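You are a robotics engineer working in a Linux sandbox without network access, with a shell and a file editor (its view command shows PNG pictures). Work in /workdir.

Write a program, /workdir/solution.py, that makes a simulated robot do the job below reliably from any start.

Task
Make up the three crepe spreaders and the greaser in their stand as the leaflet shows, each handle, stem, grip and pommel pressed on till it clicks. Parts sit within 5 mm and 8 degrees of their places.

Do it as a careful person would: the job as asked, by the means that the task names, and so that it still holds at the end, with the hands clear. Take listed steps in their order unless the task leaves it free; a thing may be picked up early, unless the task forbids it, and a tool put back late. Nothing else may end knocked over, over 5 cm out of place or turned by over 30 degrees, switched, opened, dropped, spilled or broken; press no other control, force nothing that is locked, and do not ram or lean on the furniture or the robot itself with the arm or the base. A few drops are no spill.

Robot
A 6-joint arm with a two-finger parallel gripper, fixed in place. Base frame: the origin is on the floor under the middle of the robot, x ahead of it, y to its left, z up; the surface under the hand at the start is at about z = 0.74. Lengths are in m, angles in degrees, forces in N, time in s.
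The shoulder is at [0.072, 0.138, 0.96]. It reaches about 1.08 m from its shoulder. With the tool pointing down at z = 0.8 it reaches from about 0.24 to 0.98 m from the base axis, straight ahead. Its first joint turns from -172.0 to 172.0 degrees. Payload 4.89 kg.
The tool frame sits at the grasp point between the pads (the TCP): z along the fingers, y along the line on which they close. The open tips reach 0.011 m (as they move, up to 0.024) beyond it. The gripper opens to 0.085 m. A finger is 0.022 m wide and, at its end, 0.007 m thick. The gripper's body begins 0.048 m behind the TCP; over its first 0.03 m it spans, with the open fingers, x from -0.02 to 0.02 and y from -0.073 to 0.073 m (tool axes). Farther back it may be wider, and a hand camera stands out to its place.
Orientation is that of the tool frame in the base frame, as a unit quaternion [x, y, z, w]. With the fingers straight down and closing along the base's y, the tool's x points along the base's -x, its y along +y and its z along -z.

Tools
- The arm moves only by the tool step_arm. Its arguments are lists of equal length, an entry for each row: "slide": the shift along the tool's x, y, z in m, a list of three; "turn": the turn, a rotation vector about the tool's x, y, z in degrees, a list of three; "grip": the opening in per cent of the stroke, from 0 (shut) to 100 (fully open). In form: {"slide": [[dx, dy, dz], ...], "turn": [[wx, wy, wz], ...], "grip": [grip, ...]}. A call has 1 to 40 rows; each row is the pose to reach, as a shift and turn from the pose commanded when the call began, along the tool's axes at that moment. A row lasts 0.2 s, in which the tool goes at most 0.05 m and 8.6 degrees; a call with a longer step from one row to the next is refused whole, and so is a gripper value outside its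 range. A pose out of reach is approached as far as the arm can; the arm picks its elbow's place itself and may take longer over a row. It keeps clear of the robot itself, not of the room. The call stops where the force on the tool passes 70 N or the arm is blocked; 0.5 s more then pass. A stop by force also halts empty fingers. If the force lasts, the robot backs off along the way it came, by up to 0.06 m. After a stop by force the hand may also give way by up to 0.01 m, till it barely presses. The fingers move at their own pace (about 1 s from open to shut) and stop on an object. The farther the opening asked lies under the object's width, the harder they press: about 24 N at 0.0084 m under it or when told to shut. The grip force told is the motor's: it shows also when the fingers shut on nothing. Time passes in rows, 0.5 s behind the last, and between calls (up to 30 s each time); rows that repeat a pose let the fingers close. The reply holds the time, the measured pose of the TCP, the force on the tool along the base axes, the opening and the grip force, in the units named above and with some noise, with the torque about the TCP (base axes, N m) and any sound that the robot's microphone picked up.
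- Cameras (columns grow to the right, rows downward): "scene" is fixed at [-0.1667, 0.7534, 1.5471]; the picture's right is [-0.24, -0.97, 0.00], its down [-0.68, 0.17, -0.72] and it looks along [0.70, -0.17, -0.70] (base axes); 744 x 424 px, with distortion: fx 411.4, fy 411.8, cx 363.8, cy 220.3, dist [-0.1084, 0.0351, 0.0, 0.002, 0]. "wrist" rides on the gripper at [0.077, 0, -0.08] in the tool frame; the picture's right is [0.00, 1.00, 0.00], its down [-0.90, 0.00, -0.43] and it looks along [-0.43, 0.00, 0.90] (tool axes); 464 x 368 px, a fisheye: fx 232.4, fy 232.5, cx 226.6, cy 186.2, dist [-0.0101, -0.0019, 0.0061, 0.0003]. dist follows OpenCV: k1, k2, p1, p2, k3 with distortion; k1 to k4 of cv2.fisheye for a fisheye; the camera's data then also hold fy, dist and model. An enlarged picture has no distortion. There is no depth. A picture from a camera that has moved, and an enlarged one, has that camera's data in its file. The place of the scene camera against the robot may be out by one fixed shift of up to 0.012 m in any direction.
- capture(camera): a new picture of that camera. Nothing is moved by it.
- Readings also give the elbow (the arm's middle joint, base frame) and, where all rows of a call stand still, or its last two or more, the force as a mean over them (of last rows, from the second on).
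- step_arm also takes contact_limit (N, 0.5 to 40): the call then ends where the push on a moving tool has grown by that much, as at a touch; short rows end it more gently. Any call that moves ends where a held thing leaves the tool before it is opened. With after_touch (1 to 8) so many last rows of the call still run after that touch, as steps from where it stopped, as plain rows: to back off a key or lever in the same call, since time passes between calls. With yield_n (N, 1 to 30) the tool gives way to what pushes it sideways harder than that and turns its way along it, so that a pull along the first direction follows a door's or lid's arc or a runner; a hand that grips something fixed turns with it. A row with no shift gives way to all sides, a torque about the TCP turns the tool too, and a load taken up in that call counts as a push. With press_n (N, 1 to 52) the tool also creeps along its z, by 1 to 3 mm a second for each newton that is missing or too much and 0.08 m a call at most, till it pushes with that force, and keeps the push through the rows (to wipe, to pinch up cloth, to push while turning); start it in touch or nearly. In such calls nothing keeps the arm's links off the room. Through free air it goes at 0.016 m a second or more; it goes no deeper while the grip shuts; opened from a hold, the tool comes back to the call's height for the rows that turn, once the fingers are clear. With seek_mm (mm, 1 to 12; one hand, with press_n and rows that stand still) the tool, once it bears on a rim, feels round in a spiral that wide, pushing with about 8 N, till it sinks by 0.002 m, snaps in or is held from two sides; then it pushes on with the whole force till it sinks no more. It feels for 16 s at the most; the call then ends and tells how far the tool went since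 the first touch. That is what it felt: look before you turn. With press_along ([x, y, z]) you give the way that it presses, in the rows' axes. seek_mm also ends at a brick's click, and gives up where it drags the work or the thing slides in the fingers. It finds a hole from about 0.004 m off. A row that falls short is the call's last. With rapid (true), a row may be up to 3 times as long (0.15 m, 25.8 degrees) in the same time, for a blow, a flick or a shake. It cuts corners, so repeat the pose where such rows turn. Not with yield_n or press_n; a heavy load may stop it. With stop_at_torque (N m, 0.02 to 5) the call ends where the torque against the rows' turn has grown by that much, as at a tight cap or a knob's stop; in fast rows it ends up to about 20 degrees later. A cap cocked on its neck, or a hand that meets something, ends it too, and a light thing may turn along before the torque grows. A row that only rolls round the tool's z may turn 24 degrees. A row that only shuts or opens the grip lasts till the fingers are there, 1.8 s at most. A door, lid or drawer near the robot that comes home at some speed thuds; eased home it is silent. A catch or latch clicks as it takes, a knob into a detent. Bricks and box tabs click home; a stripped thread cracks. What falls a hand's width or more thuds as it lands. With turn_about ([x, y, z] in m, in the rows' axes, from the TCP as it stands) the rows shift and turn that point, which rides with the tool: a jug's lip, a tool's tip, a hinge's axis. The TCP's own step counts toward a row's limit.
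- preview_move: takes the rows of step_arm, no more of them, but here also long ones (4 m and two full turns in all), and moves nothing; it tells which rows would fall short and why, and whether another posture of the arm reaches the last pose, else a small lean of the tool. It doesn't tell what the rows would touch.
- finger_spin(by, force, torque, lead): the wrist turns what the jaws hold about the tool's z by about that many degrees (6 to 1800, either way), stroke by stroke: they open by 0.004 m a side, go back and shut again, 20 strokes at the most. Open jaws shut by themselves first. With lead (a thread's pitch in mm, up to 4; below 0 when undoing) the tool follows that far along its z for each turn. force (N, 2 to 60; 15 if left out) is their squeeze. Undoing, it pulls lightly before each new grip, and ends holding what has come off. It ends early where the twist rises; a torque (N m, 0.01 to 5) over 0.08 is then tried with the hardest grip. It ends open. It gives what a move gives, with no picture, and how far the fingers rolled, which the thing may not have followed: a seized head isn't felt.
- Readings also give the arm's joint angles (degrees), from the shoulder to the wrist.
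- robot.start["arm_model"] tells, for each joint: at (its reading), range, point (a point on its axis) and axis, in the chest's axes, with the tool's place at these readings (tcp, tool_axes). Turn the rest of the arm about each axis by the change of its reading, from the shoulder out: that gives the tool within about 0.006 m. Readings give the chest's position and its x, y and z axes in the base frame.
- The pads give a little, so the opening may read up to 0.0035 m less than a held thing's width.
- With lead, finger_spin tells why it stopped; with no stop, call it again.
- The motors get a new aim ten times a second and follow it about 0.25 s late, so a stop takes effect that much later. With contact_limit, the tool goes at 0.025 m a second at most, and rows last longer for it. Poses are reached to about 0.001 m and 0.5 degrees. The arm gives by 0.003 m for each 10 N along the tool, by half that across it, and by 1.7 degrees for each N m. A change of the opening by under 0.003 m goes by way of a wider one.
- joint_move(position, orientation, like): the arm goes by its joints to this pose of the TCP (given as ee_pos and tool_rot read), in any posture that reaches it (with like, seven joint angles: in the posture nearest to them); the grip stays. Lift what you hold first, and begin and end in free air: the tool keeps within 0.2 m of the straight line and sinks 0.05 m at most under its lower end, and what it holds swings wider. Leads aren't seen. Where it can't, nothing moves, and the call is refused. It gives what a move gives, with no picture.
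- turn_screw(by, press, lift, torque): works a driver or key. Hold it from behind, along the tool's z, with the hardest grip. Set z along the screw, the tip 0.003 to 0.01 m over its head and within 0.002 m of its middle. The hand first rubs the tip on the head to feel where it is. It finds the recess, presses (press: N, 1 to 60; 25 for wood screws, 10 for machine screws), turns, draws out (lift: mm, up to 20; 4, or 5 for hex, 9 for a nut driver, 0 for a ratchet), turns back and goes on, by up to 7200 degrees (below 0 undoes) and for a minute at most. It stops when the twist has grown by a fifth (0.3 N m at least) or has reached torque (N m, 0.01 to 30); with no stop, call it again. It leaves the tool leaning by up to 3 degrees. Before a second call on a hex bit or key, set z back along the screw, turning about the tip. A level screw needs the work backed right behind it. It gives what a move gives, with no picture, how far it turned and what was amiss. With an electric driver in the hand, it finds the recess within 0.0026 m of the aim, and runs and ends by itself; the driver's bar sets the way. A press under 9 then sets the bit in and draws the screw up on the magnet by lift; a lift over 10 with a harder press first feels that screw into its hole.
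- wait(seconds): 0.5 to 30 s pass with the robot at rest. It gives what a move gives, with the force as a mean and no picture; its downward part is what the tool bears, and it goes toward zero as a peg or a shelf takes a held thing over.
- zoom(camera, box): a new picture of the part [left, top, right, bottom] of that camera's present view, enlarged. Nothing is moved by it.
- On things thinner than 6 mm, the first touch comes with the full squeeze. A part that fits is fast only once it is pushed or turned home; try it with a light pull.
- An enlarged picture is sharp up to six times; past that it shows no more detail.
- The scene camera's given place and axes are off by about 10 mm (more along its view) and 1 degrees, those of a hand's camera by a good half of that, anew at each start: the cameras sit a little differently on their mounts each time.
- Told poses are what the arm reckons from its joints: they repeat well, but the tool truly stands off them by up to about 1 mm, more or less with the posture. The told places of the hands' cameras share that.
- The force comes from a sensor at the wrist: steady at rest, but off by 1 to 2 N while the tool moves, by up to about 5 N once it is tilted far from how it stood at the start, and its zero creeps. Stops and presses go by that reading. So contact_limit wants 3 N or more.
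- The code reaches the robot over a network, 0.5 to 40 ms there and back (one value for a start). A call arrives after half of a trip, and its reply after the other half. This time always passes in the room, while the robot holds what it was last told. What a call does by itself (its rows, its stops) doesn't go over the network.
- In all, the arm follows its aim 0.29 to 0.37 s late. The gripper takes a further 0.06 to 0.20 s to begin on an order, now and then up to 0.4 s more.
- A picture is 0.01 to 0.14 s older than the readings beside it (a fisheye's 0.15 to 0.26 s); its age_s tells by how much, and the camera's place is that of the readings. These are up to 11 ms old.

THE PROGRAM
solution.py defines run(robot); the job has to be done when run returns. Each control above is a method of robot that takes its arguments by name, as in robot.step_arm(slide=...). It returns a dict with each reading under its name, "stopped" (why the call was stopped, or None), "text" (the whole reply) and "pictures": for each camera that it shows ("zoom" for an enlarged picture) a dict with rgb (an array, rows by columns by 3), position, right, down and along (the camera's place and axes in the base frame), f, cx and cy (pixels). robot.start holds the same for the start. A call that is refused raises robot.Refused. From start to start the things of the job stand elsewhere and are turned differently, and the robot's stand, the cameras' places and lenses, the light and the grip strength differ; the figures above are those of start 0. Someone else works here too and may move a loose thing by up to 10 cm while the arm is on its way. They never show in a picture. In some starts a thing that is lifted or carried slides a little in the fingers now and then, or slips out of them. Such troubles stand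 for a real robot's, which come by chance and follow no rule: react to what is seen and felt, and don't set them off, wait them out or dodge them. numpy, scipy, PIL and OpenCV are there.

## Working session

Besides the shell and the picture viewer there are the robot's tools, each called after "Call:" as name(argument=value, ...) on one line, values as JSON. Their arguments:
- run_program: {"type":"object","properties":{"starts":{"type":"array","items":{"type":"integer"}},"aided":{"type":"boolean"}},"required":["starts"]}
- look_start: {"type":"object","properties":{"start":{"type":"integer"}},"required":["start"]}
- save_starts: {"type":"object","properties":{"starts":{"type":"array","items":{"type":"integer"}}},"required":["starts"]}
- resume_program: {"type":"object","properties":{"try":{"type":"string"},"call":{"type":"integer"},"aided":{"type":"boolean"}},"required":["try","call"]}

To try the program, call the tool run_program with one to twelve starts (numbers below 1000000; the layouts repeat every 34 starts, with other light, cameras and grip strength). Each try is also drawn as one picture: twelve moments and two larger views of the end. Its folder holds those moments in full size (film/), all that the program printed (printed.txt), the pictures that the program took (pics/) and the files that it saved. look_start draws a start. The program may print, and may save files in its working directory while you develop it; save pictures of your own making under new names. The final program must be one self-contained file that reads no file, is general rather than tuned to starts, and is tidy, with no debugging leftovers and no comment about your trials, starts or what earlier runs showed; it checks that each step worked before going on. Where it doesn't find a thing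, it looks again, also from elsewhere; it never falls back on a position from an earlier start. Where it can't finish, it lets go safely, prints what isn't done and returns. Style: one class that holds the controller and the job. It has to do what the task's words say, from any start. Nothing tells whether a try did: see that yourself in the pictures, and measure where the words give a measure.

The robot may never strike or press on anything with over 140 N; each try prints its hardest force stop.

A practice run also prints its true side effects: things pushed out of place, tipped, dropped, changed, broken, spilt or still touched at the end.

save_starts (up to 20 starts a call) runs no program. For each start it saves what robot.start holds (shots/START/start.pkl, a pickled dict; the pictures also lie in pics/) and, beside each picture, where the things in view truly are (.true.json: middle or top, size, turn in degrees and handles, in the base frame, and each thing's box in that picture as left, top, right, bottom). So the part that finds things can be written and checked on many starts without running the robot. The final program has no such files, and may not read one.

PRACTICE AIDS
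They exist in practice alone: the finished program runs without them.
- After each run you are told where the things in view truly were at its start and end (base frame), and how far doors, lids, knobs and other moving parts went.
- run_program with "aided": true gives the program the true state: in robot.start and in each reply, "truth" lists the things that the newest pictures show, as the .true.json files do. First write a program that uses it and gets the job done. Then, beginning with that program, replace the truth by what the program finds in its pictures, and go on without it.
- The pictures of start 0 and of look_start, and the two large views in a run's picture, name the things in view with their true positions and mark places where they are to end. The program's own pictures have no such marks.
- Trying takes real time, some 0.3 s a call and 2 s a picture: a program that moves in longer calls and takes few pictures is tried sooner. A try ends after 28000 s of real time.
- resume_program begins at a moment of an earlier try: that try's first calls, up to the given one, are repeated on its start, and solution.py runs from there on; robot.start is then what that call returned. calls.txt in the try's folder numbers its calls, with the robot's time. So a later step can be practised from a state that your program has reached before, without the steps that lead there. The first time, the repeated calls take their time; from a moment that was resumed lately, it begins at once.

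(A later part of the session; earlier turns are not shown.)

```bash
cd /workdir && cat src/things.py src/detect.py
```

```text
# ---------------------------------------------------------------- the things of the job

def new_thing(name, kind, colour, bodies, hole=None, **more):
    """A thing made of convex bodies; hole is the height and radius of a bore in one of its ends."""
    cloud = np.concatenate([body.cloud for body in bodies])
    size = np.cbrt(sum(np.ptp(body.cloud, axis=0).prod() for body in bodies))
    return NS(name=name, kind=kind, colour=colour, bodies=bodies, hole=hole, cloud=cloud, size=size,
              middle=(cloud.min(0) + cloud.max(0)) / 2, height=cloud[:, 2].max(), round=bodies[0].round,
              T=None, on=None, home=False, last_seen=None, doubts=0, **more)


def new_part(name, kind, colour, bodies, base, seat, depth, width, holds, rests, hole=None):
    """A part that goes depth into or over its base, to the pose seat in the base's frame.

    It is gripped across its width, at one of the heights in holds, and stays on a table in the attitudes in rests.
    """
    part = new_thing(name, kind, colour, bodies, hole, base=base, seat=seat, depth=depth, width=width, rests=rests,
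                     clicks=kind not in ('bar', 'puck'))
    part.grasps = grasps_of(part, holds)
    return part


def new_fixtures():
    stand = new_thing('stand', 'stand', 'stand', [brick((-150, 150), (-110, 110), (0, 32))])
    rack = new_thing('rack', 'rack', 'wood', [brick((-120, 120), (-32, 32), (0, 36))])
    card = NS(cloud=np.array([[x, y, z] for x in (-210, 210) for y, z in ((-96.5, 0), (37.5, 265))]) * MM, round=False)
    return stand, rack, new_thing('leaflet', 'leaflet', 'pale', [card])


def new_parts(stand):
    """The parts, in the order of the leaflet's steps."""
    bars, handles, grips = [], [], []
    any_way = list(turn(Y, [0, 90, 180]))
    for (x, length), size, colour, tall in zip(SLOTS, ('short', 'medium', 'long'), ('red', 'green', 'blue'),
                                               (124, 149, 174)):
        block = [brick((-length / 2 / MM, length / 2 / MM), (-9, 9), (0, 40), 1.1)]
        bars.append(new_part(f'{size} bar', 'bar', 'wood', block, stand, frame([x, SEAT_Y, SLOT_FLOOR], turn(UP, 90)),
                             0.018, 0.018, [0.036, 0.039, 0.02], any_way + [turn(X, 90)], (0.04, 0.005)))
        dowel = [lathe((5.5, 14), (6.5, 15), (6.5, tall - 1.2), (5.3, tall)), lathe((3.8, 0), (4.8, 1), (4.8, 14))]
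        handles.append(new_part(f'{size} handle', 'handle', 'wood', dowel, bars[-1], frame([0, 0, 0.026]),
                                0.014, 0.013, [(tall - 20) * MM, (tall - 12) * MM, (tall - 45) * MM], [turn(Y, 90)]))
        cap = [lathe((10.4, 0), (11.5, 2), (11.5, 29.7), (9.5, 33.5))]
        grips.append(new_part(f'{colour} grip', 'grip', colour, cap, handles[-1], frame([0, 0, (tall - 26) * MM]),
                              0.026, 0.023, [0.021, 0.025, 0.012], any_way, (0.0, 0.0065)))
    felt = [lathe((26.3, 0), (27.5, 1.2), (27.5, 26.8), (26.3, 28))]
    puck = new_part('felt puck', 'puck', 'pale', felt, stand, frame([WELL_X, SEAT_Y, WELL_FLOOR]),
                    0.011, 0.055, [0.028, 0.022, 0.014, 0.006], any_way, (0.028, 0.005))
    pin = [lathe((25.4, 16), (26, 16.6), (26, 18.5), (25.4, 19.1)), lathe((6, 19), (6, 73), (5, 74)),
           lathe((3.5, 0), (4.5, 1), (4.5, 16))]
    stem = new_part('greaser stem', 'stem', 'steel', pin, puck, frame([0, 0, 0.012]),
                    0.016, 0.012, [0.056], turn(Y, [36, 110]))
    knob = [lathe((10, 5), (15.6, 13.7), (17, 24), (12, 32.7)), lathe((10, 0), (10, 5))]
    pommel = new_part('black pommel', 'pommel', 'black', knob, stem, frame([0, 0, 0.058]),
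                      0.016, 0.033, [0.023, 0.012], turn(Y, [0, 82, 180]))
    return bars[::-1] + handles[::-1] + grips[::-1] + [puck, stem, pommel]


def rack_seats(part):
    """The poses in the rack's frame at which a part may stand in it."""
    if part.kind == 'handle':
        return [frame([x, 0, RACK_FLOOR]) for x in RACK_HOLES]
    return [frame([RACK_STEM, 0, RACK_STEM_FLOOR])] if part.kind == 'stem' else []


def resting(thing, R, point):
    """The pose of a thing that is turned by R and rests on a level surface, its middle over a point of it."""
    return frame(np.r_[(point - R @ thing.middle)[:2], point[2] - (thing.cloud @ R[2]).min()], R)


def squared(thing, R):
    """An attitude rid of a round thing's spin, and set level if it is nearly so."""
    if thing.round:
        R = R @ turn(UP, np.degrees(np.arctan2(R[2, 1], R[2, 0])))
    up = R @ np.where(abs(R[2]) < 0.09, 0, R[2])
    return Rot.from_rotvec(np.cross(up, UP) / np.linalg.norm(up)).as_matrix() @ R


def grasps_of(part, holds):
    """The ways to grip a part, cheapest first: the tool's pose in the part's frame, the width, and a cost."""
    grasps = []

    def add(point, R, width, cost):
        grasps.append(NS(G=frame(point, R) @ frame([0, 0, PAD_DEPTH - tip_reach(width)]), width=width, cost=cost))

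    for tilt in TILTS:
        R, cost = tool_axes(0, tilt), abs(tilt) / 12 + 0.2 * (tilt < 0)
        cos, sin = abs(R[2, 2]), abs(R[0, 2])
        for rank, height in enumerate(holds):
            for shift in (0,) if part.round else (0, -0.02, 0.02, -0.04, 0.04):
                add([shift, 0, height], R, part.width, cost + 0.5 * rank ** 2 + abs(shift) * 40)
            # A thin part that lies flat has to be taken with the very tips.
            short = PAD_DEPTH * sin + PAD_HALF * cos + 0.002 - part.width / 2
            if part.round and short > 0 and sin > 0.45:
                add([-np.sign(tilt) * short, 0, height], R, part.width, cost + 0.5 * rank ** 2 + 4)
        # A bar that lies on its side has to be taken across its height.
        if not part.round and abs(tilt) < 65:
            short = PAD_DEPTH * cos + PAD_HALF * sin + 0.003 - part.width / 2
            for side, shift in product((90, -90), (0, -0.02, 0.02, -0.04, 0.04)):
                point = part.middle + turn(X, side) @ [shift, 0, short]
                add(point, turn(X, side) @ R, part.height, cost + abs(shift) * 40 + 4)
    return sorted(grasps, key=lambda grasp: grasp.cost)


def mouth_of(part):
    """Points round the place where a part enters its base, in the frame of the seated part."""
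    if part.kind == 'bar':
        half = part.bodies[0].cloud[:, 0].max()
        return np.array([[x, y, part.depth] for x in np.linspace(-half, half, 7) for y in (-0.01, 0.01)])
    radius = 0.028 if part.kind in ('puck', 'stem') else 0.008
    return turn(UP, np.arange(0, 360, 30))[:, :, 0] * radius + UP * part.depth


def squashed(part, hold, width):
    """A part as it looks between the fingers, which squash felt."""
    if part.kind != 'puck':
        return part
    across, squash = hold[1, :3], max(0.0, 1 - (width + 0.0005) / part.width)
    cloud = part.cloud - squash * np.outer((part.cloud - part.middle) @ across, across)
    return NS(**{**vars(part), 'bodies': [NS(cloud=cloud, round=True)]})


def solids_of(thing, T):
    """A thing as boxes with rounded upright edges: (pose, half sizes, radius). The leaflet brings the wall along."""
    if thing.kind == 'leaflet':
        return [(T @ frame([0, -0.0295, 0.1325], turn(X, -26.8)), np.array([0.213, 0.003, 0.151]), 0.0),
                (T @ frame([0, 0.04, 0.09]), np.array([0.213, 0.06, 0.09]), 0.0),
                (T @ frame([0, 0.3, 0.5]), np.array([0.45, 0.19, 0.5]), 0.0)]
    solids = []
    for body in thing.bodies:
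        low, high = body.cloud.min(0), body.cloud.max(0)
        half = (high - low) / 2
        solids.append((T @ frame((low + high) / 2), half * UP if body.round else half, half[0] * body.round))
    return solids


def gap_to(solids, centres, radii):
    """The least gap between each set of balls and the solids."""
    gap = np.full(centres.shape[:-2], 1.0)
    for T, half, radius in solids:
        q = abs((centres - T[:3, 3]) @ T[:3, :3]) - half
        flat = np.hypot(np.maximum(q[..., 0], 0), np.maximum(q[..., 1], 0)) - radius
        gap = np.minimum(gap, (np.hypot(np.maximum(flat, 0), np.maximum(q[..., 2], 0)) - radii).min(-1))
    return gap


def balls_of(thing):
    """Balls (x, y, z, radius) that fill a part."""
    balls = []
    for T, half, radius in solids_of(thing, np.eye(4)):
        half = half + [radius, radius, 0]
        r = max(half.min(), 0.006)
        spans = [np.linspace(r - h, h - r, int(np.ceil((h - r) / r)) + 1) if h > r else [0] for h in half]
        spots = np.stack(np.meshgrid(*spans), -1).reshape(-1, 3)
        if radius:
            spots[:, :2] *= np.minimum(1, (radius - r) / (np.hypot(*spots[:, :2].T) + 1e-9)).clip(0)[:, None]
        balls.append(np.c_[carry(T, spots), np.full(len(spots), r)])
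    return np.concatenate(balls)


# ---------------------------------------------------------------- the hand

def tip_reach(opening):
    """How far the finger tips stand beyond the tool's origin."""
    return 0.024 - 0.0572 + np.sqrt(0.0572 ** 2 - (opening / 2 - 0.0058) ** 2)


def hand_balls(opening, tip):
    """Balls (x, y, z, radius) round the hand and its camera, in the tool frame; the radii include a margin."""
    y, knee, heel = opening / 2, 0.056 + opening * 0.085, -0.06 - opening * 0.2
    finger = [(0.009, y + 0.004, tip - 0.002, 0.004), (0.008, y + 0.009, tip - 0.007, 0.0055)]
    finger += [(0.005, y + 0.006, tip - k, 0.008) for k in (0.008, 0.018, 0.028)]
    finger += [(0.009, y + 0.009, tip - 0.047, 0.013), (0.005, y + 0.024, tip - 0.047, 0.014),
               (0.005, (y + 0.024 + knee) / 2, (tip - 0.047 + heel) / 2, 0.015), (0.005, knee, heel, 0.017),
               (0.007, y / 2 + 0.013, tip / 2 - 0.066, 0.018), (0.003, 0.045, -0.09, 0.022),
               (0.002, 0.013, -0.07, 0.024)]
    balls = [(sx * x, sy * y, z, r) for x, y, z, r in finger for sx in (-1, 1) for sy in (-1, 1)]
    balls += [(0.083, 0, -0.092, 0.029), (0.052, 0, -0.105, 0.02), (-0.042, 0, -0.094, 0.027), (-0.042, 0, -0.112, 0.027)]
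    balls += [(0, 0, z, 0.048) for z in np.arange(-0.105, -0.28, -0.028)]
    return np.array(balls)


def hand_clouds(opening):
    """Convex pieces of the hand that hide things from its camera."""
    y, tip, knee, heel = opening / 2, tip_reach(opening), 0.056 + opening * 0.085, -0.06 - opening * 0.2
    pieces = [[(0.011, y, tip), (0.011, y + 0.008, tip), (0.011, y, tip - 0.038), (0.011, y + 0.014, tip - 0.038)],
              [(0.0135, y + 0.006, tip - 0.042), (0.0135, y + 0.031, tip - 0.042), (0.0135, knee + 0.008, heel + 0.004),
               (0.0135, knee, heel - 0.01)],
              [(0.0195, y + 0.001, tip - 0.046), (0.0195, y + 0.012, tip - 0.041), (0.0195, y + 0.018, tip - 0.05),
               (0.0195, 0.005, -0.085), (0.0195, 0.022, -0.085)],
              [(0.017, 0, -0.06), (0.017, 0.03, -0.06), (0.036, 0, -0.085), (0.036, 0.045, -0.085)]]
    return [np.array([(sx * x, sy * y, z) for x, y, z in piece for sx in (-1, 1)]) for piece in pieces for sy in (-1, 1)]


def tool_axes(heading, tilt=0.0):
    """The tool's axes with its camera looking along heading and its fingers leaning that way by tilt."""
    return turn(UP, heading) @ turn(Y, 180 - tilt)


# ---------------------------------------------------------------- finding things from scratch

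def table_tint(rgb):
    """The tints of the table top, which fills more of the picture than anything else so red."""
    tint = tints(cv2.GaussianBlur(rgb, (0, 0), 1.2)).reshape(-1, 3)
    red = tint[(tint[:, 0] > 0.22) & (tint[:, 0] - tint[:, 1] > 0.17) & (tint[:, 2] > 3.4)]
    return np.median(red, 0) if len(red) > 0.03 * len(tint) else None


def colour_map(view, colour):
    if view.tint is None:
        view.tint = tints(cv2.GaussianBlur(view.rgb, (0, 0), 0.8)) - view.table
    return likeness(view.tint, colour)


def plan_of(view, image, centre, radius, cell, heights, unknown=0.0):
    """The ground plan round centre of what an image marks at all the given heights."""
    axis = np.arange(-int(radius / cell), int(radius / cell) + 1) * cell
    x, y = np.meshgrid(centre[0] + axis, centre[1] + axis)
    marked = np.where(view.hand > 0, np.float32(0), image - np.float32(unknown))
    spots = [project(view, np.stack([x, y, np.full_like(x, z)], -1)) for z in heights]
    return np.min([sample(marked, uv) + np.float32(unknown) for uv in spots], 0)


def scan(plans, centre, cell, size, angles, score):
    """Slides and turns a pattern over ground plans; gives the best score, place and angle.

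    score gets a function mean(plan, x0, x1, y0, y1) of boxes that lie within size of the pattern's middle.
    """
    half, pad = len(plans[0]) // 2, int(size / cell) + 2
    n = 2 * half + 1
    best = (-np.inf, None, None)
    for angle in angles:
        R = turn(UP, angle)[:2, :2]
        M = np.c_[R, half - R @ [half + pad, half + pad]]
        sums = [cv2.integral(cv2.warpAffine(plan, M, (n + 2 * pad,) * 2, flags=cv2.INTER_LINEAR | cv2.WARP_INVERSE_MAP),
                             sdepth=cv2.CV_32F) for plan in plans]

        def mean(k, *box):
            x0, x1, y0, y1 = (int(np.floor(v / cell + 1)) + pad for v in box)
            part = [sums[k][y:y + n, x:x + n] for y in (y0, y1) for x in (x0, x1)]
            return (part[0] - part[1] - part[2] + part[3]) / ((x1 - x0) * (y1 - y0))

        values = score(mean)
        row, column = np.unravel_index(values.argmax(), values.shape)
        if values[row, column] > best[0]:
            best = (float(values[row, column]), centre[:2] + R @ [column - half, row - half] * cell, angle)
    return best


def ring(mean, k, x, y, width):
    """The means over the four strips that border a box with the half sizes x and y."""
    return (mean(k, x, x + width, -y, y), mean(k, -x - width, -x, -y, y),
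            mean(k, -x, x, y, y + width), mean(k, -x, x, -y - width, -y))


def spot_stand(view, centre, radius, table_z):
    """Roughly where the stand is: a brown slab with table top round it."""
    plans = [plan_of(view, colour_map(view, colour), centre, radius, 0.01, [table_z + 0.016])
             for colour in ('stand', 'table')]
    value, place, angle = scan(plans, centre, 0.01, 0.22, range(0, 180, 10), lambda mean: (
        mean(0, -0.14, 0.14, -0.1, 0.1) + sum(ring(mean, 1, 0.17, 0.13, 0.03)) / 4))
    return frame([*place, table_z], turn(UP, angle)) if value > 1.1 else None


def match_stand(view, centre, radius, table_z, angles):
    """The stand's pose by the pattern of its dark slots."""
    top = [table_z + STAND_TOP]
    slab = plan_of(view, colour_map(view, 'stand'), centre, radius + 0.19, 0.003, top, 0.5)
    shade = view.tint[..., 2]
    dark = np.clip(cv2.morphologyEx(shade, cv2.MORPH_BLACKHAT, np.ones((int(view.f / 9) | 1,) * 2)) * 2, 0, 1)
    plans = [slab, plan_of(view, dark, centre, radius + 0.19, 0.003, top)]

    def score(mean):
        total = mean(0, -0.145, 0.145, -0.105, 0.105) - sum(ring(mean, 0, 0.155, 0.115, 0.015)) / 8
        for x, length in SLOTS:
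            span = SEAT_Y - length / 2, SEAT_Y + length / 2
            total = total + (mean(1, x - 0.009, x + 0.009, *span) - mean(1, x + 0.012, x + 0.03, *span) / 2
                             - mean(1, x - 0.03, x - 0.012, *span) / 2) / 3
        return total

    value, place, angle = scan(plans, centre, 0.003, 0.18, angles, score)
    return frame([*place, table_z], turn(UP, angle)) if value > 0.9 else None


def match_leaflet(view, centre, radius, table_z, facing):
    """The leaflet's pose by its lower edge, which faces the robot."""
    plans = [plan_of(view, colour_map(view, colour), centre, radius, 0.005, [table_z]) for colour in ('pale', 'table')]
    value, place, angle = scan(plans, centre, 0.005, 0.27, facing - 90 + np.arange(-60, 61, 3), lambda mean: (
        np.minimum(mean(0, -0.2, 0, 0.003, 0.018), mean(0, 0, 0.2, 0.003, 0.018)) - mean(0, -0.2, 0.2, -0.02, -0.004)
        + (mean(1, 0.22, 0.26, -0.005, 0.012) + mean(1, -0.26, -0.22, -0.005, 0.012)) / 2))
    return frame([*place, table_z], turn(UP, angle)) @ frame([0, 0.0965, 0]) if value > 0.8 else None


def blobs(mask, least=12):
    count, labels, stats, middles = cv2.connectedComponentsWithStats(mask.astype(np.uint8))
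    return [NS(middle=middles[k], area=stats[k, 4], mask=labels == k) for k in range(1, count) if stats[k, 4] >= least]


def match_box(view, image, thing, centre, radius, floor):
    """The pose near centre at which an upright box best fills a marked patch of the picture, or None."""
    x, y, height = thing.cloud.max(0)
    plans = [plan_of(view, image, centre, radius + x, 0.002, floor + np.array([0.003, height - 0.003]), 0.5)]

    def score(mean):
        around = ring(mean, 0, x + 0.004, y + 0.003, 0.008)
        return (np.minimum(mean(0, -x, 0, -y, y), mean(0, 0, x, -y, y))
                - np.maximum(around[0], around[1]) - (around[2] + around[3]) / 2)

    value, place, angle = scan(plans, centre, 0.002, x + 0.02, np.arange(0, 180, 3), score)
    return frame([*place, floor], turn(UP, angle)) if value > 0.3 else None


def agreement(view, thing, T, covers=(), floor=-np.inf):
    """How fully a thing's colour fills its outline, less how far it spills over; and how much of it shows."""
    clouds = clouds_of(thing, T, floor)
    shape = paint(view, clouds)
    free = (view.hand | paint(view, covers, 1)) == 0
    whole = max(cv2.contourArea(cv2.convexHull(project(view, cloud).astype(np.float32))) for cloud in clouds)
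    shown = min(1.0, (shape * free).sum() / (whole + 1))
    if shown < 0.05:
        return 0.0, 0.0
    like = colour_map(view, thing.colour)
    wide = int(np.clip(np.sqrt(shape.sum()) / 6, 4, 20))
    border = (paint(view, clouds, wide) > paint(view, clouds, wide // 2)) & free
    return float(like[(shape > 0) & free].mean() - (like[border].mean() if border.any() else 0)), float(shown)




def hollow(view, thing, T, covers):
    """Whether a thing's hole shows where T puts it: from -1 (no) to 1 (yes), and 0 if it cannot be seen from here."""
    if thing.hole is None:
        return 0.0
    height, radius = thing.hole
    sight = carry(np.linalg.inv(T), view.T[:3, 3]) - UP * height
    rings = np.multiply.outer([0.25, 0.6, 1.5], turn(UP, np.arange(0, 360, 20))[:, :, 0]) * radius
    spots = project(view, carry(T, rings + UP * height))
    free = sample(1 - (view.hand | paint(view, covers)), spots).mean()
    if sight[2] * (1 if height else -1) < 0.3 * np.linalg.norm(sight) or free < 0.8:
        return 0.0
    shade = sample(view.tint, spots)[..., 2]
    return float(np.clip((np.median(shade[2]) - np.percentile(shade[:2], 30) - 0.25) / 0.15, -1, 1))


def match_solid(sights, thing, centre, radius, floor):
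    """Poses of any attitude at which a thing lies within the marked patches of several pictures, best first.

    Each sight is a picture, the patches in it, and a mask of what hides things.
    """
    rng = np.random.default_rng(0)
    gains = []
    for view, patches, hidden in sights:
        outside = cv2.distanceTransform((patches < 0.5).astype(np.uint8), cv2.DIST_L2, 3)
        gain = 5 - np.log1p(outside * np.linalg.norm(centre - view.T[:3, 3]) / view.f / 0.0015)
        gains.append(np.maximum(gain, 4.4 * hidden).astype(np.float32))
    ends = [rng.choice(body.cloud, (2, 100 // len(thing.bodies))) for body in thing.bodies]
    a, b = np.concatenate(ends, 1) - thing.middle
    points = a + (b - a) * np.maximum(rng.uniform(-1, 1, (len(a), 1)), 0)
    count = 200
    R = Rot.from_quat(rng.normal(size=(count, 4))).as_matrix()
    p = centre + rng.uniform(-1, 1, (count, 3)) * [radius, radius, 0.02] + UP * 0.02
    for spread in np.geomspace(1, 0.03, 36):
        noise = rng.normal(size=(8, len(p), 6)) * spread * rng.uniform(0, 1, (8, len(p), 1))
        noise[0] = 0
        turned = Rot.from_rotvec(noise[..., 3:].reshape(-1, 3)).as_matrix().reshape(8, -1, 3, 3) @ R
        shifted = p + noise[..., :3] * 0.04
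        clouds = points @ turned.swapaxes(2, 3) + shifted[..., None, :]
        value = sum(sample(gain, project(sight[0], clouds)).mean(-1) for sight, gain in zip(sights, gains))
        value += np.minimum(clouds[..., 2].min(-1) - floor + 0.001, 0) * 100
        keep = np.argsort(-value.max(0))[:max(60, int(count * spread ** 0.4))]
        R, p = (values[value.argmax(0)[keep], keep] for values in (turned, shifted))
    poses = []
    for attitude, place in zip(R, p):
        if all(abs(attitude[:, 2] @ T[:3, 2]) < 0.9 for T in poses):
            poses.append(frame(place - attitude @ thing.middle, attitude))
    return poses[:3]
```

```bash
cd /workdir && cat src/job0.py src/plan.py
```

```text
# ---------------------------------------------------------------- the controller and the job

class Job:
    def __init__(self, robot):
        self.robot = robot
        self.arm = self.measure_arm()
        self.stand, self.rack, self.leaflet = new_fixtures()
        self.parts = new_parts(self.stand)
        for part in self.parts:
            part.on = self.rack if rack_seats(part) else None
        self.things = [self.stand, self.rack, self.leaflet] + self.parts
        self.table_z = 0.74
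        self.unexplored = [(frame([0, 0, self.table_z]), np.array([2, 2, 0.27]), 0.0)]
        self.daring = 0.0
        self.held = self.hold = self.span = None
        self.stances = {}
        self.opening = STROKE
        self.clicks = 0
        self.note(robot.start)
        self.fisheye = robot.start['pictures']['wrist']
        tool = frame(self.T[:3, 3], np.dot(robot.start['arm_model']['tool_axes'], robot.start['chest axes']).T)
        self.lens = np.linalg.inv(tool) @ place_of(self.fisheye)
        self.mount = np.eye(4)
        self.table = None
        self.overviews = []

    # ------------------------------------------------------------ moving

    def note(self, reply):
        self.T = frame(reply['ee_pos'], Rot.from_quat(reply['tool_rot']).as_matrix())
        self.width = reply['grip_width']
        self.clicks += str(reply.get('heard')).count('snap')
        return reply

    def follow(self, poses, **options):
        """Takes the tool through close poses; tells whether it got to the last one without a stop."""
        poses = np.array(poses)
        while len(poses):
            rows = np.linalg.inv(self.T) @ poses[:40]
            turns = Rot.from_matrix(rows[:, :3, :3]).as_rotvec(degrees=True)
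            count = int((np.maximum.accumulate(np.linalg.norm(turns, axis=1)) < 150).sum())
            reply = self.note(self.robot.step_arm(slide=rows[:count, :3, 3].tolist(), turn=turns[:count].tolist(),
                                                  grip=[100 * self.opening / STROKE] * count, **options))
            if reply['stopped']:
                return False
            poses = poses[count:]
        return True

    def slide(self, goal, step, rest=0, **options):
        far, angle = apart(self.T, goal)
        count = int(max(far / step, angle / 4)) + 1
        return self.follow(between(self.T, goal, [*np.arange(1, count + 1) / count] + [1] * rest), **options)

    def settle(self, goal, within=0.0003):
        """Goes straight to a near pose, and corrects what the motors leave over."""
        for _ in range(4):
            far, angle = apart(self.T, goal)
            if (far < within and angle < 600 * within) or not self.slide(goal, 0.01, rest=1):
                break

    def fingers(self, opening):
        self.opening = opening
        self.follow([self.T])

    def course(self, goal, height):
        """Rows from here up to a height, round the first joint and down to the goal."""
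        ends = np.stack([self.T, goal])
        x, y, z = (ends[:, :3, 3] - self.arm.pivot * [1, 1, 0]).T
        azimuth = np.degrees(np.arctan2(y, x))
        first, last = np.c_[azimuth, np.hypot(x, y), z, np.einsum('nij,nj->ni', turn(UP, -azimuth), ends[:, :3, 2]),
                            self.roll_of(ends, self.posture(ends[:, :3, 3], ends[:, :3, 2]))]
        knots = [first, first.copy(), last.copy(), last]
        knots[1][2], knots[2][2] = max(height, z[0]), max(height, z[1])
        rows = []
        for a, b in zip(knots, knots[1:]):
            d = abs(b - a)
            far = np.linalg.norm([np.radians(d[0]) * max(a[1], b[1]), d[1], d[2]])
            angle = np.degrees(np.linalg.norm(d[3:6])) * 1.5 + abs(b[0] - a[0] - b[6] + a[6]) + d[0] / 3
            count = int(np.ceil(1.5 * max(far / 0.04, angle / 7) - 0.01))
            t = np.arange(1, count + 1)[:, None] / max(count, 1)
            rows.append(a + (b - a) * t * t * (3 - 2 * t))
        rows = np.concatenate(rows + [[last, last]])
        R = turn(UP, rows[:, 0])
        p = self.arm.pivot * [1, 1, 0] + R[:, :, 0] * rows[:, 1:2] + UP * rows[:, 2:3]
        axis = np.einsum('nij,nj->ni', R, rows[:, 3:6] / np.linalg.norm(rows[:, 3:6], axis=1)[:, None])
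        for _ in range(4):
            joints = self.posture(p, axis)
            p = p - joints.out * np.maximum(joints.excess - 0.0004, 0)[:, None]
        roll = np.radians(rows[:, 6:])
        across = np.cross(joints.fore_axis, axis) * np.sin(roll) - joints.fore_axis * np.cos(roll)
        return np.stack([frame(at, np.c_[x, np.cross(z, x), z]) for at, x, z in zip(p, across, axis)])

    def balls(self, opening=None):
        """Balls round the hand and what it holds."""
        if self.held is None:
            opening = max(self.width, opening or 0)
            return hand_balls(min(opening, STROKE), tip_reach(min(self.width, self.opening)))
        load = balls_of(self.held)
        return np.r_[hand_balls(self.span, tip_reach(self.span)), np.c_[carry(self.hold, load[:, :3]), load[:, 3]]]

    def route(self, goal, opening=None):
        """The lowest course to the goal that keeps clear of everything, or None."""
        balls, solids = self.balls(opening), self.solids()
        ends = self.room(np.stack([self.T, goal]), balls, solids, False)
        blind = any(thing.T is None for thing in self.things)
        best, lowest = (-np.inf, None), goal[2, 3] if blind else min(self.T[2, 3], goal[2, 3])
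        for height in lowest + np.arange(0, 0.45, 0.025):
            rows = self.course(goal, height)
            poses = np.concatenate([between(a, b, [0.5, 1]) for a, b in zip([self.T, *rows], rows)])
            needed = 0.018
            for end, gap in zip((self.T, goal), ends):
                needed = np.minimum(needed, gap - 0.002 + 0.1 * np.linalg.norm(poses[:, :3, 3] - end[:3, 3], axis=1))
            gaps = self.room(poses, balls, solids, False)
            spare = (gaps - needed).min()
            if spare > best[0] + 0.0005 and gaps.min() > min(*ends, 0.005) - 0.002:
                best = (spare, rows)
            if spare >= 0:
                break
        return best[1]

    def travel(self, goal, opening=None):
        """Goes to a pose in free air; tells whether it arrived with all that it held."""
        for _ in range(3):
            rows = self.route(goal, opening)
            if rows is None:
                return False
            self.opening = self.opening if opening is None else opening
            self.follow(rows)
            if self.lost_hold():
                return False
            far, angle = apart(self.T, goal)
            if far < 0.006 and angle < 2:
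                return True
        return False

    def lost_hold(self):
        """Notes that a part has slipped out of the fingers."""
        part = self.held
        if part is None or self.width > LEAST_SPAN * self.span:
            return False
        print(f'The {part.name} slipped out of the fingers.')
        part.last_seen = carry(self.T @ self.hold, part.middle)
        part.doubts += 2
        part.T = self.held = None
        return True

    # ------------------------------------------------------------ the arm's reach and room

    def measure_arm(self):
        start = self.robot.start
        model = start['arm_model']
        points, side = np.array(model['point']), np.array(model['axis'][1])
        across = (points - points[0]) @ side
        flat = points - np.outer(across, side)
        return NS(pivot=points[0] + start['chest position'], upper=np.linalg.norm(flat[3] - flat[1]),
                  fore=np.linalg.norm(flat[4] - flat[3]), upper_side=across[1], fore_side=across[3],
                  wrist_side=across[5], wrist=0.1, tool=np.linalg.norm(points[6] - model['tcp']) + 0.1,
                  roll=model['range'][6][1] - 6)

    def posture(self, p, z):
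        """The arm's joints for tool places p and tool axes z; excess is how far they lie out of reach."""
        arm = self.arm
        wrist = p - arm.tool * z
        rel = wrist - arm.pivot
        pan = np.arctan2(rel[:, 1], rel[:, 0]) - np.arcsin(np.minimum(1, arm.wrist_side / np.hypot(*rel[:, :2].T)))
        out = np.stack([np.cos(pan), np.sin(pan), 0 * pan], 1)
        side = np.cross(UP, out)
        fore_axis = np.cross(z, side)
        swing = np.linalg.norm(fore_axis, axis=1)
        fore_axis /= swing[:, None] + 1e-9
        knuckle = wrist - arm.wrist * fore_axis
        r, h = ((knuckle - arm.pivot) * out).sum(1), knuckle[:, 2] - arm.pivot[2]
        longest = (arm.upper + arm.fore) * np.cos(np.radians(LEAST_BEND / 2))
        bend = np.arccos(np.clip((r * r + h * h - arm.upper ** 2 - arm.fore ** 2) / (2 * arm.upper * arm.fore), -1, 1))
        lift = np.arctan2(r, h) - np.arctan2(arm.fore * np.sin(bend), arm.upper + arm.fore * np.cos(bend))
        elbow = arm.pivot + arm.upper * (np.sin(lift)[:, None] * out + np.cos(lift)[:, None] * UP)
        return NS(out=out, side=side, fore_axis=fore_axis, wrist=wrist, knuckle=knuckle, elbow=elbow,
                  excess=r - np.sqrt(np.maximum(longest ** 2 - h * h, 0)), cramped=(r < 0.2) | (swing < 0.35))

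    def roll_of(self, poses, joints):
        x, z = poses[:, :3, 0], poses[:, :3, 2]
        return np.degrees(np.arctan2((np.cross(x, joints.fore_axis) * z).sum(1), -(joints.fore_axis * x).sum(1)))

    def room(self, poses, balls, solids, strict=True):
        """For each tool pose the gap that hand and arm leave to the table and the solids; -1 if out of reach."""
        arm = self.arm
        j = self.posture(poses[:, :3, 3], poses[:, :3, 2])
        ok = (j.excess < 0.0005) & ~j.cramped & (abs(self.roll_of(poses, j)) < arm.roll) if strict else j.excess < 0.003
        hand = np.einsum('nij,kj->nki', poses[ok, :3, :3], balls[:, :3]) + poses[ok, None, :3, 3]
        wrist, knuckle, elbow, side, axis = (a[ok, None] for a in (j.wrist, j.knuckle, j.elbow, j.side, j.fore_axis))
        fore_end = knuckle + (arm.fore_side - arm.wrist_side) * side
        links = [(wrist, knuckle - 0.025 * axis, 5, 0.053), (knuckle, fore_end - 0.015 * side, 6, 0.053),
                 (fore_end, elbow + arm.fore_side * side, 12, 0.056), (elbow, elbow + 0.15 * side, 4, 0.075),
                 (elbow + arm.upper_side * side, arm.pivot + arm.upper_side * side, 10, 0.066)]
        limbs = np.concatenate([a + (b - a) * np.linspace(0, 1, n)[:, None] for a, b, n, _ in links], 1)
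        centres = np.concatenate([hand, limbs], 1)
        radii = np.concatenate([balls[:, 3]] + [np.full(n, r) for _, _, n, r in links])
        gap = np.full(len(poses), -1.0)
        gap[ok] = np.min([gap_to(solids, centres, radii), gap_to(self.unexplored, hand, balls[:, 3]),
                          (centres[..., 2] - radii).min(-1) - self.table_z], 0)
        return gap

    def solids(self, moved=None):
        """All that stands on the table, with the things in moved at other poses."""
        poses = [(thing, (moved or {}).get(thing.name, thing.T)) for thing in self.things if thing is not self.held]
        return [solid for thing, T in poses if T is not None for solid in solids_of(thing, T)]

    # ------------------------------------------------------------ choosing grasps

    def seat_of(self, part):
        """Where a part belongs; it stands square to the stand however its base is seen to lean."""
        seat = part.base.T @ part.seat
        return frame(seat[:3, 3], turn(UP, yaw_of(seat)))

    def stance(self, part, T, G, width, solids):
        """The best tool pose that holds a part at T with the grasp G, and what it costs (None: there is none)."""
        poses = T @ SPINS[::1 if part.round else len(SPINS) // 2] @ G
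        slant = abs(poses[:, 2, 1])
        poses = poses[(poses[:, 2, 2] < -0.35) & (slant < min(slant.min() + 0.1, 0.6))]
        balls = hand_balls(width + FINGER_GAP, tip_reach(width))
        gap = np.ones(len(poses))
        for rise in np.linspace(0, HOVER, 4):
            if len(poses):
                gap = np.minimum(gap, self.room(raised(poses, rise), balls, solids))
                poses, gap = poses[gap > -self.daring], gap[gap > -self.daring]
        if not len(poses):
            return None, np.inf
        wide = self.room(poses, balls[balls[:, 3] > 0.01], solids)
        joints = self.posture(poses[:, :3, 3], poses[:, :3, 2])
        cost = (np.maximum(0.015 - wide, 0) * 120 - np.minimum(gap, 0) * 1000 + abs(poses[:, 2, 1]) * 10
                + np.maximum(joints.excess + 0.012, 0) * 50 + abs(self.roll_of(poses, joints)) / 300)
        return poses[cost.argmin()], cost.min()

    def plan_move(self, part, start, goal):
        """The cheapest grasp that serves both at the start and at the goal, or None."""
        ends = [(T, self.solids({part.name: T}), self.stances.setdefault(T.tobytes(), {})) for T in (start, goal)]
        best = None
        for k, grasp in enumerate(part.grasps):
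            if best and grasp.cost >= best.cost:
                break
            cost, poses = grasp.cost, []
            for T, solids, known in ends:
                if cost < np.inf:
                    if k not in known:
                        known[k] = self.stance(part, T, grasp.G, grasp.width, solids)
                    poses.append(known[k][0])
                    cost += known[k][1]
            if cost < (best.cost if best else np.inf):
                best = NS(pick=poses[0], put=poses[1], width=grasp.width, cost=cost)
        return best
```

```bash
cd /workdir && cat src/see.py
```

```text
    # ------------------------------------------------------------ looking

    def view_of(self, picture):
        """A picture of the hand's camera, with the corrected place of that camera and a mask of the hand."""
        rgb = picture['rgb'].astype(np.float32)
        self.T = place_of(picture) @ np.linalg.inv(self.lens)
        if self.table is None:
            self.table = table_tint(rgb)
        view = NS(told=place_of(picture), T=place_of(picture) @ self.mount, f=picture['f'], dist=None, rgb=rgb,
                  centre=np.array([picture['cx'], picture['cy']]), table=self.table, tint=None)
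        view.hand = paint(view, [carry(self.T, cloud) for cloud in hand_clouds(min(self.width, STROKE))], 2 + int(view.f / 400))
        return view

    def look(self, points, margin):
        """An enlarged picture of the hand's camera that takes in some points with a margin (m)."""
        q = carry(np.linalg.inv(self.T @ self.lens @ self.mount), np.reshape(points, (-1, 3)))
        depth = np.maximum(q[:, 2:], 0.3 * np.linalg.norm(q, axis=1)[:, None])
        low, high = ((q[:, :2] - margin) / depth).min(0), ((q[:, :2] + margin) / depth).max(0)
        spare = np.maximum(0.12 - (high - low) / 2, 0)
        low, high = np.clip(low - spare, -1.1, 0.7), np.clip(high + spare, -0.7, 1.1)
        boxes = []
        for corners in (np.array([low, high]), np.array([[low[0], high[1]], [high[0], low[1]]])):
            r = np.linalg.norm(corners, axis=1)[:, None] + 1e-9
            uv = corners / r * np.arctan(r) * self.fisheye['f'] + [self.fisheye['cx'], self.fisheye['cy']]
            boxes.append(np.clip([uv.min(0), uv.max(0)], 0, self.fisheye['rgb'].shape[1::-1]))
        box = min(boxes, key=lambda corners: np.ptp(corners, axis=0).max())
        reply = self.robot.zoom(camera='wrist', box=[int(v) for v in box.ravel()])
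        return self.view_of(reply['pictures']['zoom'])

    def azimuth(self, point):
        return np.degrees(np.arctan2(point[1] - self.arm.pivot[1], point[0] - self.arm.pivot[0]))

    def spot(self, azimuth, radius):
        return np.r_[(self.arm.pivot + turn(UP, azimuth)[:, 0] * radius)[:2], self.table_z]

    def face(self, point, distance, headings, slopes):
        """Brings the camera to look at a point from the first free one of some sides; tells whether it got there."""
        for slope, heading in product(slopes, headings):
            R, opening = tool_axes(heading, slope - 12), None if self.held else STROKE
            pose = frame(point - tool_axes(heading, slope)[:, 2] * distance - R @ self.lens[:3, 3], R)
            if self.room(pose[None], self.balls(opening), self.solids())[0] > 0.015 and self.travel(pose, opening):
                return True
        return False

    def over_stand(self, thing, T):
        """Whether all of a thing is over the stand's top."""
        corners = carry(np.linalg.inv(self.stand.T) @ T, thing.cloud)
        return thing is not self.stand and bool((abs(corners[:, :2]) < self.stand.cloud.max(0)[:2]).all())

    def floor_of(self, thing, T=None):
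        """The height below which a thing may be sunk in what it stands in."""
        T, on = thing.T if T is None else T, thing.on
        if on is None and self.over_stand(thing, T):
            on = self.stand
        if on is None or on.T is None or thing.kind in ('grip', 'pommel'):
            return -np.inf
        return carry(on.T, UP * on.height)[2] + 0.001

    def covers(self, view, thing, T):
        """The pieces of other things that may hide a thing in a picture."""
        foot = max(self.floor_of(thing, T), carry(T, thing.cloud)[:, 2].min())
        far = np.linalg.norm(carry(T, thing.middle)[:2] - view.T[:2, 3])
        pieces = clouds_of(self.held, self.T @ self.hold) if self.held not in (None, thing) else []
        for other in self.things:
            flush = thing.kind == 'puck' and other.on is thing
            if other.T is not None and not flush and not any(other is skip for skip in (thing, thing.on, self.held)):
                nearer = np.linalg.norm(carry(other.T, other.middle)[:2] - view.T[:2, 3]) < far + 0.005
                for cloud in clouds_of(other, floor=self.floor_of(other)):
                    if cloud[:, 2].max() > foot + 0.002 and (nearer or cloud[:, 2].min() > foot + 0.005):
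                        pieces.append(cloud)
        return pieces

    def blends(self, thing):
        """The pieces of other things against which a wooden part's edges cannot be told."""
        if thing.colour != 'wood' or thing.on is self.rack:
            return []
        return [cloud for other in self.things if other.colour == 'wood' and other.T is not None
                and other is not thing for cloud in clouds_of(other, floor=self.floor_of(other))]

    def shift(self, thing, T):
        """Notes a new pose of a thing, and of all that it bears."""
        for other in self.things:
            if other.on is thing and other.T is not None and thing.T is not None:
                self.shift(other, T @ np.linalg.inv(thing.T) @ other.T)
        thing.T = T

    def examine(self, view, thing, T, reach, rise=0.0003, lean=0.2):
        """Fits a thing that stands near T, and rates the fit."""
        covers, floor = self.covers(view, thing, T) + self.blends(thing), self.floor_of(thing, T)
        spin = 0 if thing.round and abs(T[2, 2]) > 0.98 else np.degrees(reach / min(0.07, 0.7 * np.ptp(thing.cloud)))
        about = frame(T[:3, 3]) if thing.on is not None else None
        result = fit([(view, covers)], thing, T, [reach, reach, rise, lean, lean, spin], reach, floor, about)
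        result.fill, result.shown = agreement(view, thing, result.T, covers, floor)
        result.hole = hollow(view, thing, result.T, covers) if result.shown else 0.0
        result.good = result.share > 0.55 and result.count > 40 and (result.fill > 0.3 or thing.on is not None)
        return result

    def measure(self, thing, view=None, reach=0.005, **slack):
        """Looks at a thing where it is believed to be and notes its pose; tells whether it was there."""
        view = view or self.look(np.concatenate(clouds_of(thing, floor=self.floor_of(thing))), 0.012)
        for span in (reach, 2.5 * reach):
            result = self.examine(view, thing, thing.T, span, **slack)
            if result.good:
                self.shift(thing, result.T)
                return True
        return False

    # ------------------------------------------------------------ finding things

    def guess_stand(self):
        """Where the fixed camera sees the stand, or None."""
        picture = self.robot.capture(camera='scene')['pictures']['scene']
        rgb = picture['rgb'].astype(np.float32)
        view = NS(T=place_of(picture), f=picture['f'], centre=np.array([picture['cx'], picture['cy']]), rgb=rgb,
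                  dist=picture['dist'], table=table_tint(rgb), hand=np.zeros(rgb.shape[:2], np.uint8), tint=None)
        T = spot_stand(view, self.arm.pivot, 1.1, self.table_z) if view.table is not None else None
        return None if T is None else T[:3, 3]

    def find_stand(self):
        guesses = [self.guess_stand()] + [self.spot(azimuth, 0.65) for azimuth in (0, 30, -30, 60, -60, 90, -90)]
        for point in guesses:
            if point is None or not self.face(point, 0.52, [self.azimuth(point)], (15, 25, 35)):
                continue
            view = self.look(point, 0.3)
            T = spot_stand(view, point, 0.3, self.table_z) if view.table is not None else None
            if T is not None:
                angles = yaw_of(T) + np.add.outer([0, 180], np.arange(-12, 13, 3)).ravel()
                T = match_stand(view, T[:3, 3], 0.04, self.table_z, angles)
            if T is not None:
                self.shift(self.stand, T)
                if self.measure(self.stand, self.look(carry(T, self.stand.cloud), 0.02), rise=0.02, lean=2):
                    T = self.stand.T
                    self.shift(self.stand, frame([*T[:2, 3], self.table_z], turn(UP, yaw_of(T))))
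                    return
        raise RuntimeError('the stand was not found')

    def find_leaflet(self):
        """Finds the leaflet, which is the one tall thing in the hand's way."""
        for side in (0, 25, -25):
            azimuth = self.azimuth(self.stand.T[:3, 3]) + side
            point = self.spot(azimuth, 0.98) + UP * 0.08
            if not self.face(point, 0.72, [azimuth], (48, 40)):
                continue
            view = self.look(point, 0.45)
            T = match_leaflet(view, point, 0.4, self.table_z, azimuth)
            if T is not None:
                results = [fit([(view, [])], self.leaflet, T @ frame([shift, 0, 0]), [0.02, 0.02, 0.01, 1, 1, 5], 0.02)
                           for shift in (0, -0.04, 0.04, -0.08, 0.08)]
                best = max(results, key=lambda result: result.share)
                if best.share > 0.6:
                    self.leaflet.T = frame([*best.T[:2, 3], self.table_z], turn(UP, yaw_of(best.T)))
                    return
        raise RuntimeError('the leaflet was not found')

    def calibrate(self):
        """Finds how the hand's camera really sits, from views of the stand from all round."""
        stand, sights = self.stand, []
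        centre = carry(stand.T, UP * STAND_TOP)
        sides = [(0, 38, 0.36), (75, 30, 0.34), (140, 12, 0.3), (0, 12, 0.46), (-140, 12, 0.3), (-75, 30, 0.34),
                 (0, 12, 0.31), (40, 20, 0.4), (-40, 20, 0.4), (100, 12, 0.33), (-100, 12, 0.33)]
        for heading, slope, far in sides:
            if len(sights) == 7:
                break
            if not self.face(centre, far, self.azimuth(centre) + heading * np.array([1, 0.85]), (slope, slope - 8)):
                continue
            view = self.look(carry(stand.T, stand.cloud), 0.02)
            T = match_stand(view, centre, 0.05, self.table_z, yaw_of(stand.T) + np.arange(-4, 5, 2))
            result = fit([(view, [])], stand, T, [0.01, 0.01, 0.02, 2, 2, 3], 0.008) if T is not None else None
            if result and result.share > 0.55:
                found = edges(view, stand, result.T, 0.001, view.hand)
                sights.append((view, carry(np.linalg.inv(result.T), found.points[found.good]),
                               found.at[found.good], found.normals[found.good]))
        if len(sights) < 4:
            raise RuntimeError('the stand was not seen well enough to gauge the camera')

        def poses(x):
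            return nudged(np.eye(4), x[:6], np.zeros(3)), nudged(stand.T, np.r_[x[6:9], 0, 0, x[9]], stand.T[:3, 3])

        def misfit(x):
            mount, T = poses(x)
            errors = [x / [0.02, 0.02, 0.02, 0.03, 0.03, 0.03, 0.1, 0.1, 0.001, 0.3]]
            for view, points, at, normals in sights:
                view.T = view.told @ mount
                errors.append(((project(view, carry(T, points)) - at) * normals).sum(1))
            return np.concatenate(errors)

        x = least_squares(misfit, np.zeros(10), loss='soft_l1', f_scale=0.5, x_scale=1e-3).x
        self.mount, stand.T = poses(x)
        self.table_z = stand.T[2, 3]

    def loose(self):
        """The things that stand free on the table, or have yet to be found."""
        return [thing for thing in [self.rack] + self.parts if thing.on is None and thing is not self.held]

    def forget(self, thing):
        """Notes that a thing is not where it was believed to be; what stands in the rack has gone with it."""
        thing.last_seen = carry(thing.T, thing.middle)
        thing.doubts += 1
        for other in self.things:
            if other.on is thing:
                other.T, other.last_seen = None, thing.last_seen
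        thing.T, thing.on, thing.home = None, None, False

    def accounted(self, view):
        """The mask of what the hand and the known things but the stand cover in a picture."""
        known = [cloud for thing in self.things if thing.T is not None and thing is not self.held
                 and thing is not self.stand for cloud in clouds_of(thing, floor=self.floor_of(thing))]
        return paint(view, known, 2) | view.hand

    def strange(self, view, colour):
        """Marks the colour wherever no known thing accounts for it."""
        return colour_map(view, colour) * (1 - self.accounted(view))

    def patches(self, view, sought):
        """Each strange patch of colour on the table: which of the sought things it may be, and its corners."""
        known = paint(view, [cloud for thing in self.things if thing.T is not None and thing is not self.leaflet
                             for cloud in clouds_of(thing)], 2)
        backdrop = np.maximum(colour_map(view, 'table'), known)
        for colour in dict.fromkeys(thing.colour for thing in sought):
            for blob in sorted(blobs(self.strange(view, colour) > 0.5), key=lambda blob: -blob.area):
                rows, columns = np.nonzero(blob.mask)
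                points = np.array([ground(view, pixel, self.table_z + 0.018)
                                   for pixel in product((columns.min(), columns.max()), (rows.min(), rows.max()))])
                size = np.sqrt(blob.area) * np.linalg.norm(points.mean(0) - view.T[:3, 3]) / view.f
                things = [thing for thing in sought if thing.colour == colour and 0.5 < size / thing.size < 3.2]
                border = (cv2.dilate(blob.mask.astype(np.uint8), np.ones((13, 13))) > blob.mask) & (view.hand == 0)
                if not things or backdrop[border].mean() < 0.5 or self.strange(view, colour)[blob.mask].mean() < 0.4:
                    continue
                first = things[0]
                if first.kind in ('grip', 'pommel', 'puck'):
                    T = frame(ground(view, blob.middle, self.table_z + first.middle[2]) - first.middle)
                    if agreement(view, first, T)[0] < (0.3 if first.T is None else 0.5):
                        continue
                yield things, points, blob.mask[[0, -1]].any() or blob.mask[:, [0, -1]].any()

    def notice(self, view):
        """Brings what is known of the things that stand on the table in line with a wide picture."""
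        for thing in self.loose():
            if thing.T is not None:
                fill, shown = agreement(view, thing, thing.T, self.covers(view, thing, thing.T))
                if shown > 0.6 and fill < 0.25:
                    self.forget(thing)
        standing = [thing for thing in self.loose()
                    if thing is self.rack or (thing.doubts < 2 and not rack_seats(thing))]
        for things, points, cut in self.patches(view, standing):
            self.identify(self.look(points, 0.1 if cut else 0.025), things, points)

    def identify(self, view, things, points):
        """Finds out which things stand upright in a patch of colour between some points, and where."""
        centre, radius = points.mean(0), np.ptp(points[:, :2], axis=0).max() / 2
        while things:
            results = []
            for thing in things:
                T = self.guess(view, thing, centre, radius)
                result = None if T is None else self.examine(view, thing, T, 0.006)
                least = 0.55 if thing.kind in ('pommel', 'rack') else 0.72
                if result and result.share > least and result.fill > 0.55 and result.shown > 0.8 and result.hole >= 0:
                    results.append((result.share + result.fill + result.hole, thing, result.T))
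            if not results:
                return
            _, thing, T = max(results, key=lambda result: result[0])
            self.shift(thing, T)
            things = [other for other in things if other is not thing]

    def guess(self, view, thing, centre, radius):
        """Roughly where near centre a thing stands upright, or None."""
        image = self.strange(view, thing.colour)
        if thing is self.rack:
            image = np.maximum(image, self.strange(view, 'steel'))
        if not thing.round:
            return match_box(view, image, thing, centre, radius, self.table_z)
        found = blobs(cv2.morphologyEx(image, cv2.MORPH_CLOSE, np.ones((5, 5))) > 0.5)
        places = [ground(view, blob.middle, self.table_z + thing.middle[2])
                  for blob in sorted(found, key=lambda blob: -blob.area)]
        return next((frame(place - thing.middle) for place in places
                     if np.linalg.norm(place - centre) < radius + 0.02), None)

    def read_rack(self):
        """Looks at the rack from the side to tell which handle stands in which hole."""
        rack = self.rack
        racked = [part for part in self.parts if part.on is rack]
        centre = carry(rack.T, UP * 0.07)
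        sides = sorted(yaw_of(rack.T) + np.array([90, -90, 60, -60, 120, -120]),
                       key=lambda heading: abs(wrap(heading - self.azimuth(centre))))
        for side in sides:
            if all(part.T is not None for part in racked):
                return
            if not self.face(centre, 0.42, [side], (45, 35, 25)):
                continue
            view = self.look(carry(rack.T, np.r_[rack.cloud, [UP * 0.2]]), 0.02)
            self.measure(rack, view, 0.003)
            layouts = []
            for T, seats in product(rack.T @ SPINS[[0, 24]], product(*map(rack_seats, racked))):
                if len({seat[0, 3] for seat in seats}) == len(seats):
                    fills = [agreement(view, part, T @ seat, (), T[2, 3] + rack.height)[0]
                             for part, seat in zip(racked, seats)]
                    layouts.append((sum(fills), T, seats))
            _, rack.T, seats = max(layouts, key=lambda layout: layout[0])
            for part, seat in zip(racked, seats):
                part.T = rack.T @ seat
            for part in [part for part in racked if not self.measure(part, view, 0.002, lean=3)]:
                part.T = None
        for part in racked:
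            if part.T is None:
                part.on = None

    def settled(self, part, T):
        """What a part that is seen at T stands in (None: nothing), and its pose set true to what it rests on."""
        seats = [(part.base, self.seat_of(part))] if part.base is self.stand or part.base.home else []
        seats += [(self.rack, self.rack.T @ seat) for seat in rack_seats(part) if self.rack.T is not None]
        for on, seat in seats:
            off = T[:3, 3] - seat[:3, 3]
            if lean_of(T) < 12 and np.hypot(*off[:2]) < 0.007 and -0.005 < off[2] < part.depth - 0.004:
                return on, raised(seat, max(off[2], 0) * (on is not self.rack))
        R, middle = squared(part, T[:3, :3]), carry(T, part.middle)
        poses = [resting(part, R, np.r_[middle[:2], self.table_z + z]) for z in (0, STAND_TOP)]
        near = [pose for pose in poses if abs(carry(pose, part.middle)[2] - middle[2]) < 0.004]
        return None, near[0] if near else frame(middle - R @ part.middle, R)

    def study(self, parts, points):
        """Looks at a patch from several sides to find out which part it is and how it lies."""
        centre, radius = points.mean(0), np.ptp(points[:, :2], axis=0).max() / 2
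        margin = max(np.ptp(part.cloud) for part in parts) / 2 + 0.03
        views = [self.look(np.r_[points, [centre + UP * margin]], margin) for turned in (110, 0, -110)
                 if self.face(centre, 0.42, self.azimuth(centre) + turned * np.array([1, 0.75, 0.5]), (38, 28, 18))]
        results = []
        for part in parts if len(views) > 1 else []:
            sights = [(view, self.strange(view, part.colour), self.accounted(view)) for view in views]
            flip = nudged(np.eye(4), np.r_[0, 0, 0, np.pi * X], part.middle)
            for T, way in product(match_solid(sights, part, centre, radius, self.table_z), (np.eye(4), flip)):
                T = T @ way
                T = fit([(view, self.covers(view, part, T) + self.blends(part)) for view in views], part, T,
                        [0.005] * 3 + [15] * 3, 0.004, self.floor_of(part, T)).T
                part.on, T = self.settled(part, T)
                looks = [self.examine(view, part, T, 0.002) for view in views]
                share, fill, hole = np.average([(look.share, look.fill, look.hole) for look in looks], 0,
                                               [look.count + 1e-6 for look in looks])
                if share > 0.5 and fill > 0.4 and sum(look.count for look in looks) > 60:
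                    results.append((share + fill + hole / 2 + 4 * np.ptp(part.cloud), part, part.on, T))
                part.on = None
        if results:
            _, part, part.on, part.T = max(results, key=lambda result: result[0])

    def survey(self, wanted, near=None):
        """Looks over the table, from other sides too, till the wanted things are found."""
        middle = self.azimuth(self.stand.T[:3, 3])
        spots = [self.spot(middle + side, radius) for side, radius in
                 ((30, 0.58), (28, 0.86), (0, 0.86), (-28, 0.86), (-30, 0.58), (0, 0.45))]
        sights = [(spot, turned) for turned in (0, 70, -70) for spot in spots]
        if near is not None:
            spots.sort(key=lambda spot: np.linalg.norm(spot - near))
            sights = [(np.r_[near[:2], self.table_z], turned) for turned in (0, 60)] + [
                (spot, turned) for turned in (0, 70, -70) for spot in spots]
        for point, turned in sights:
            if all(thing.T is not None for thing in wanted):
                return
            if not self.face(point, 0.5, self.azimuth(point) + turned * np.array([1, 0.5]), (15, 25, 35, 5)):
                continue
            view = self.look(point, 0.28)
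            self.overviews.append(view)
            self.notice(view)
            if self.rack.T is not None:
                self.read_rack()
            if near is not None or turned:
                for parts, points, _ in self.patches(view, [part for part in self.parts if part.T is None]):
                    parts = [part for part in parts if part.T is None and part.on is None]
                    if parts:
                        self.study(parts, points)
        missing = [thing.name for thing in wanted if thing.T is None]
        if missing:
            raise RuntimeError('not found: ' + ', '.join(missing))
```

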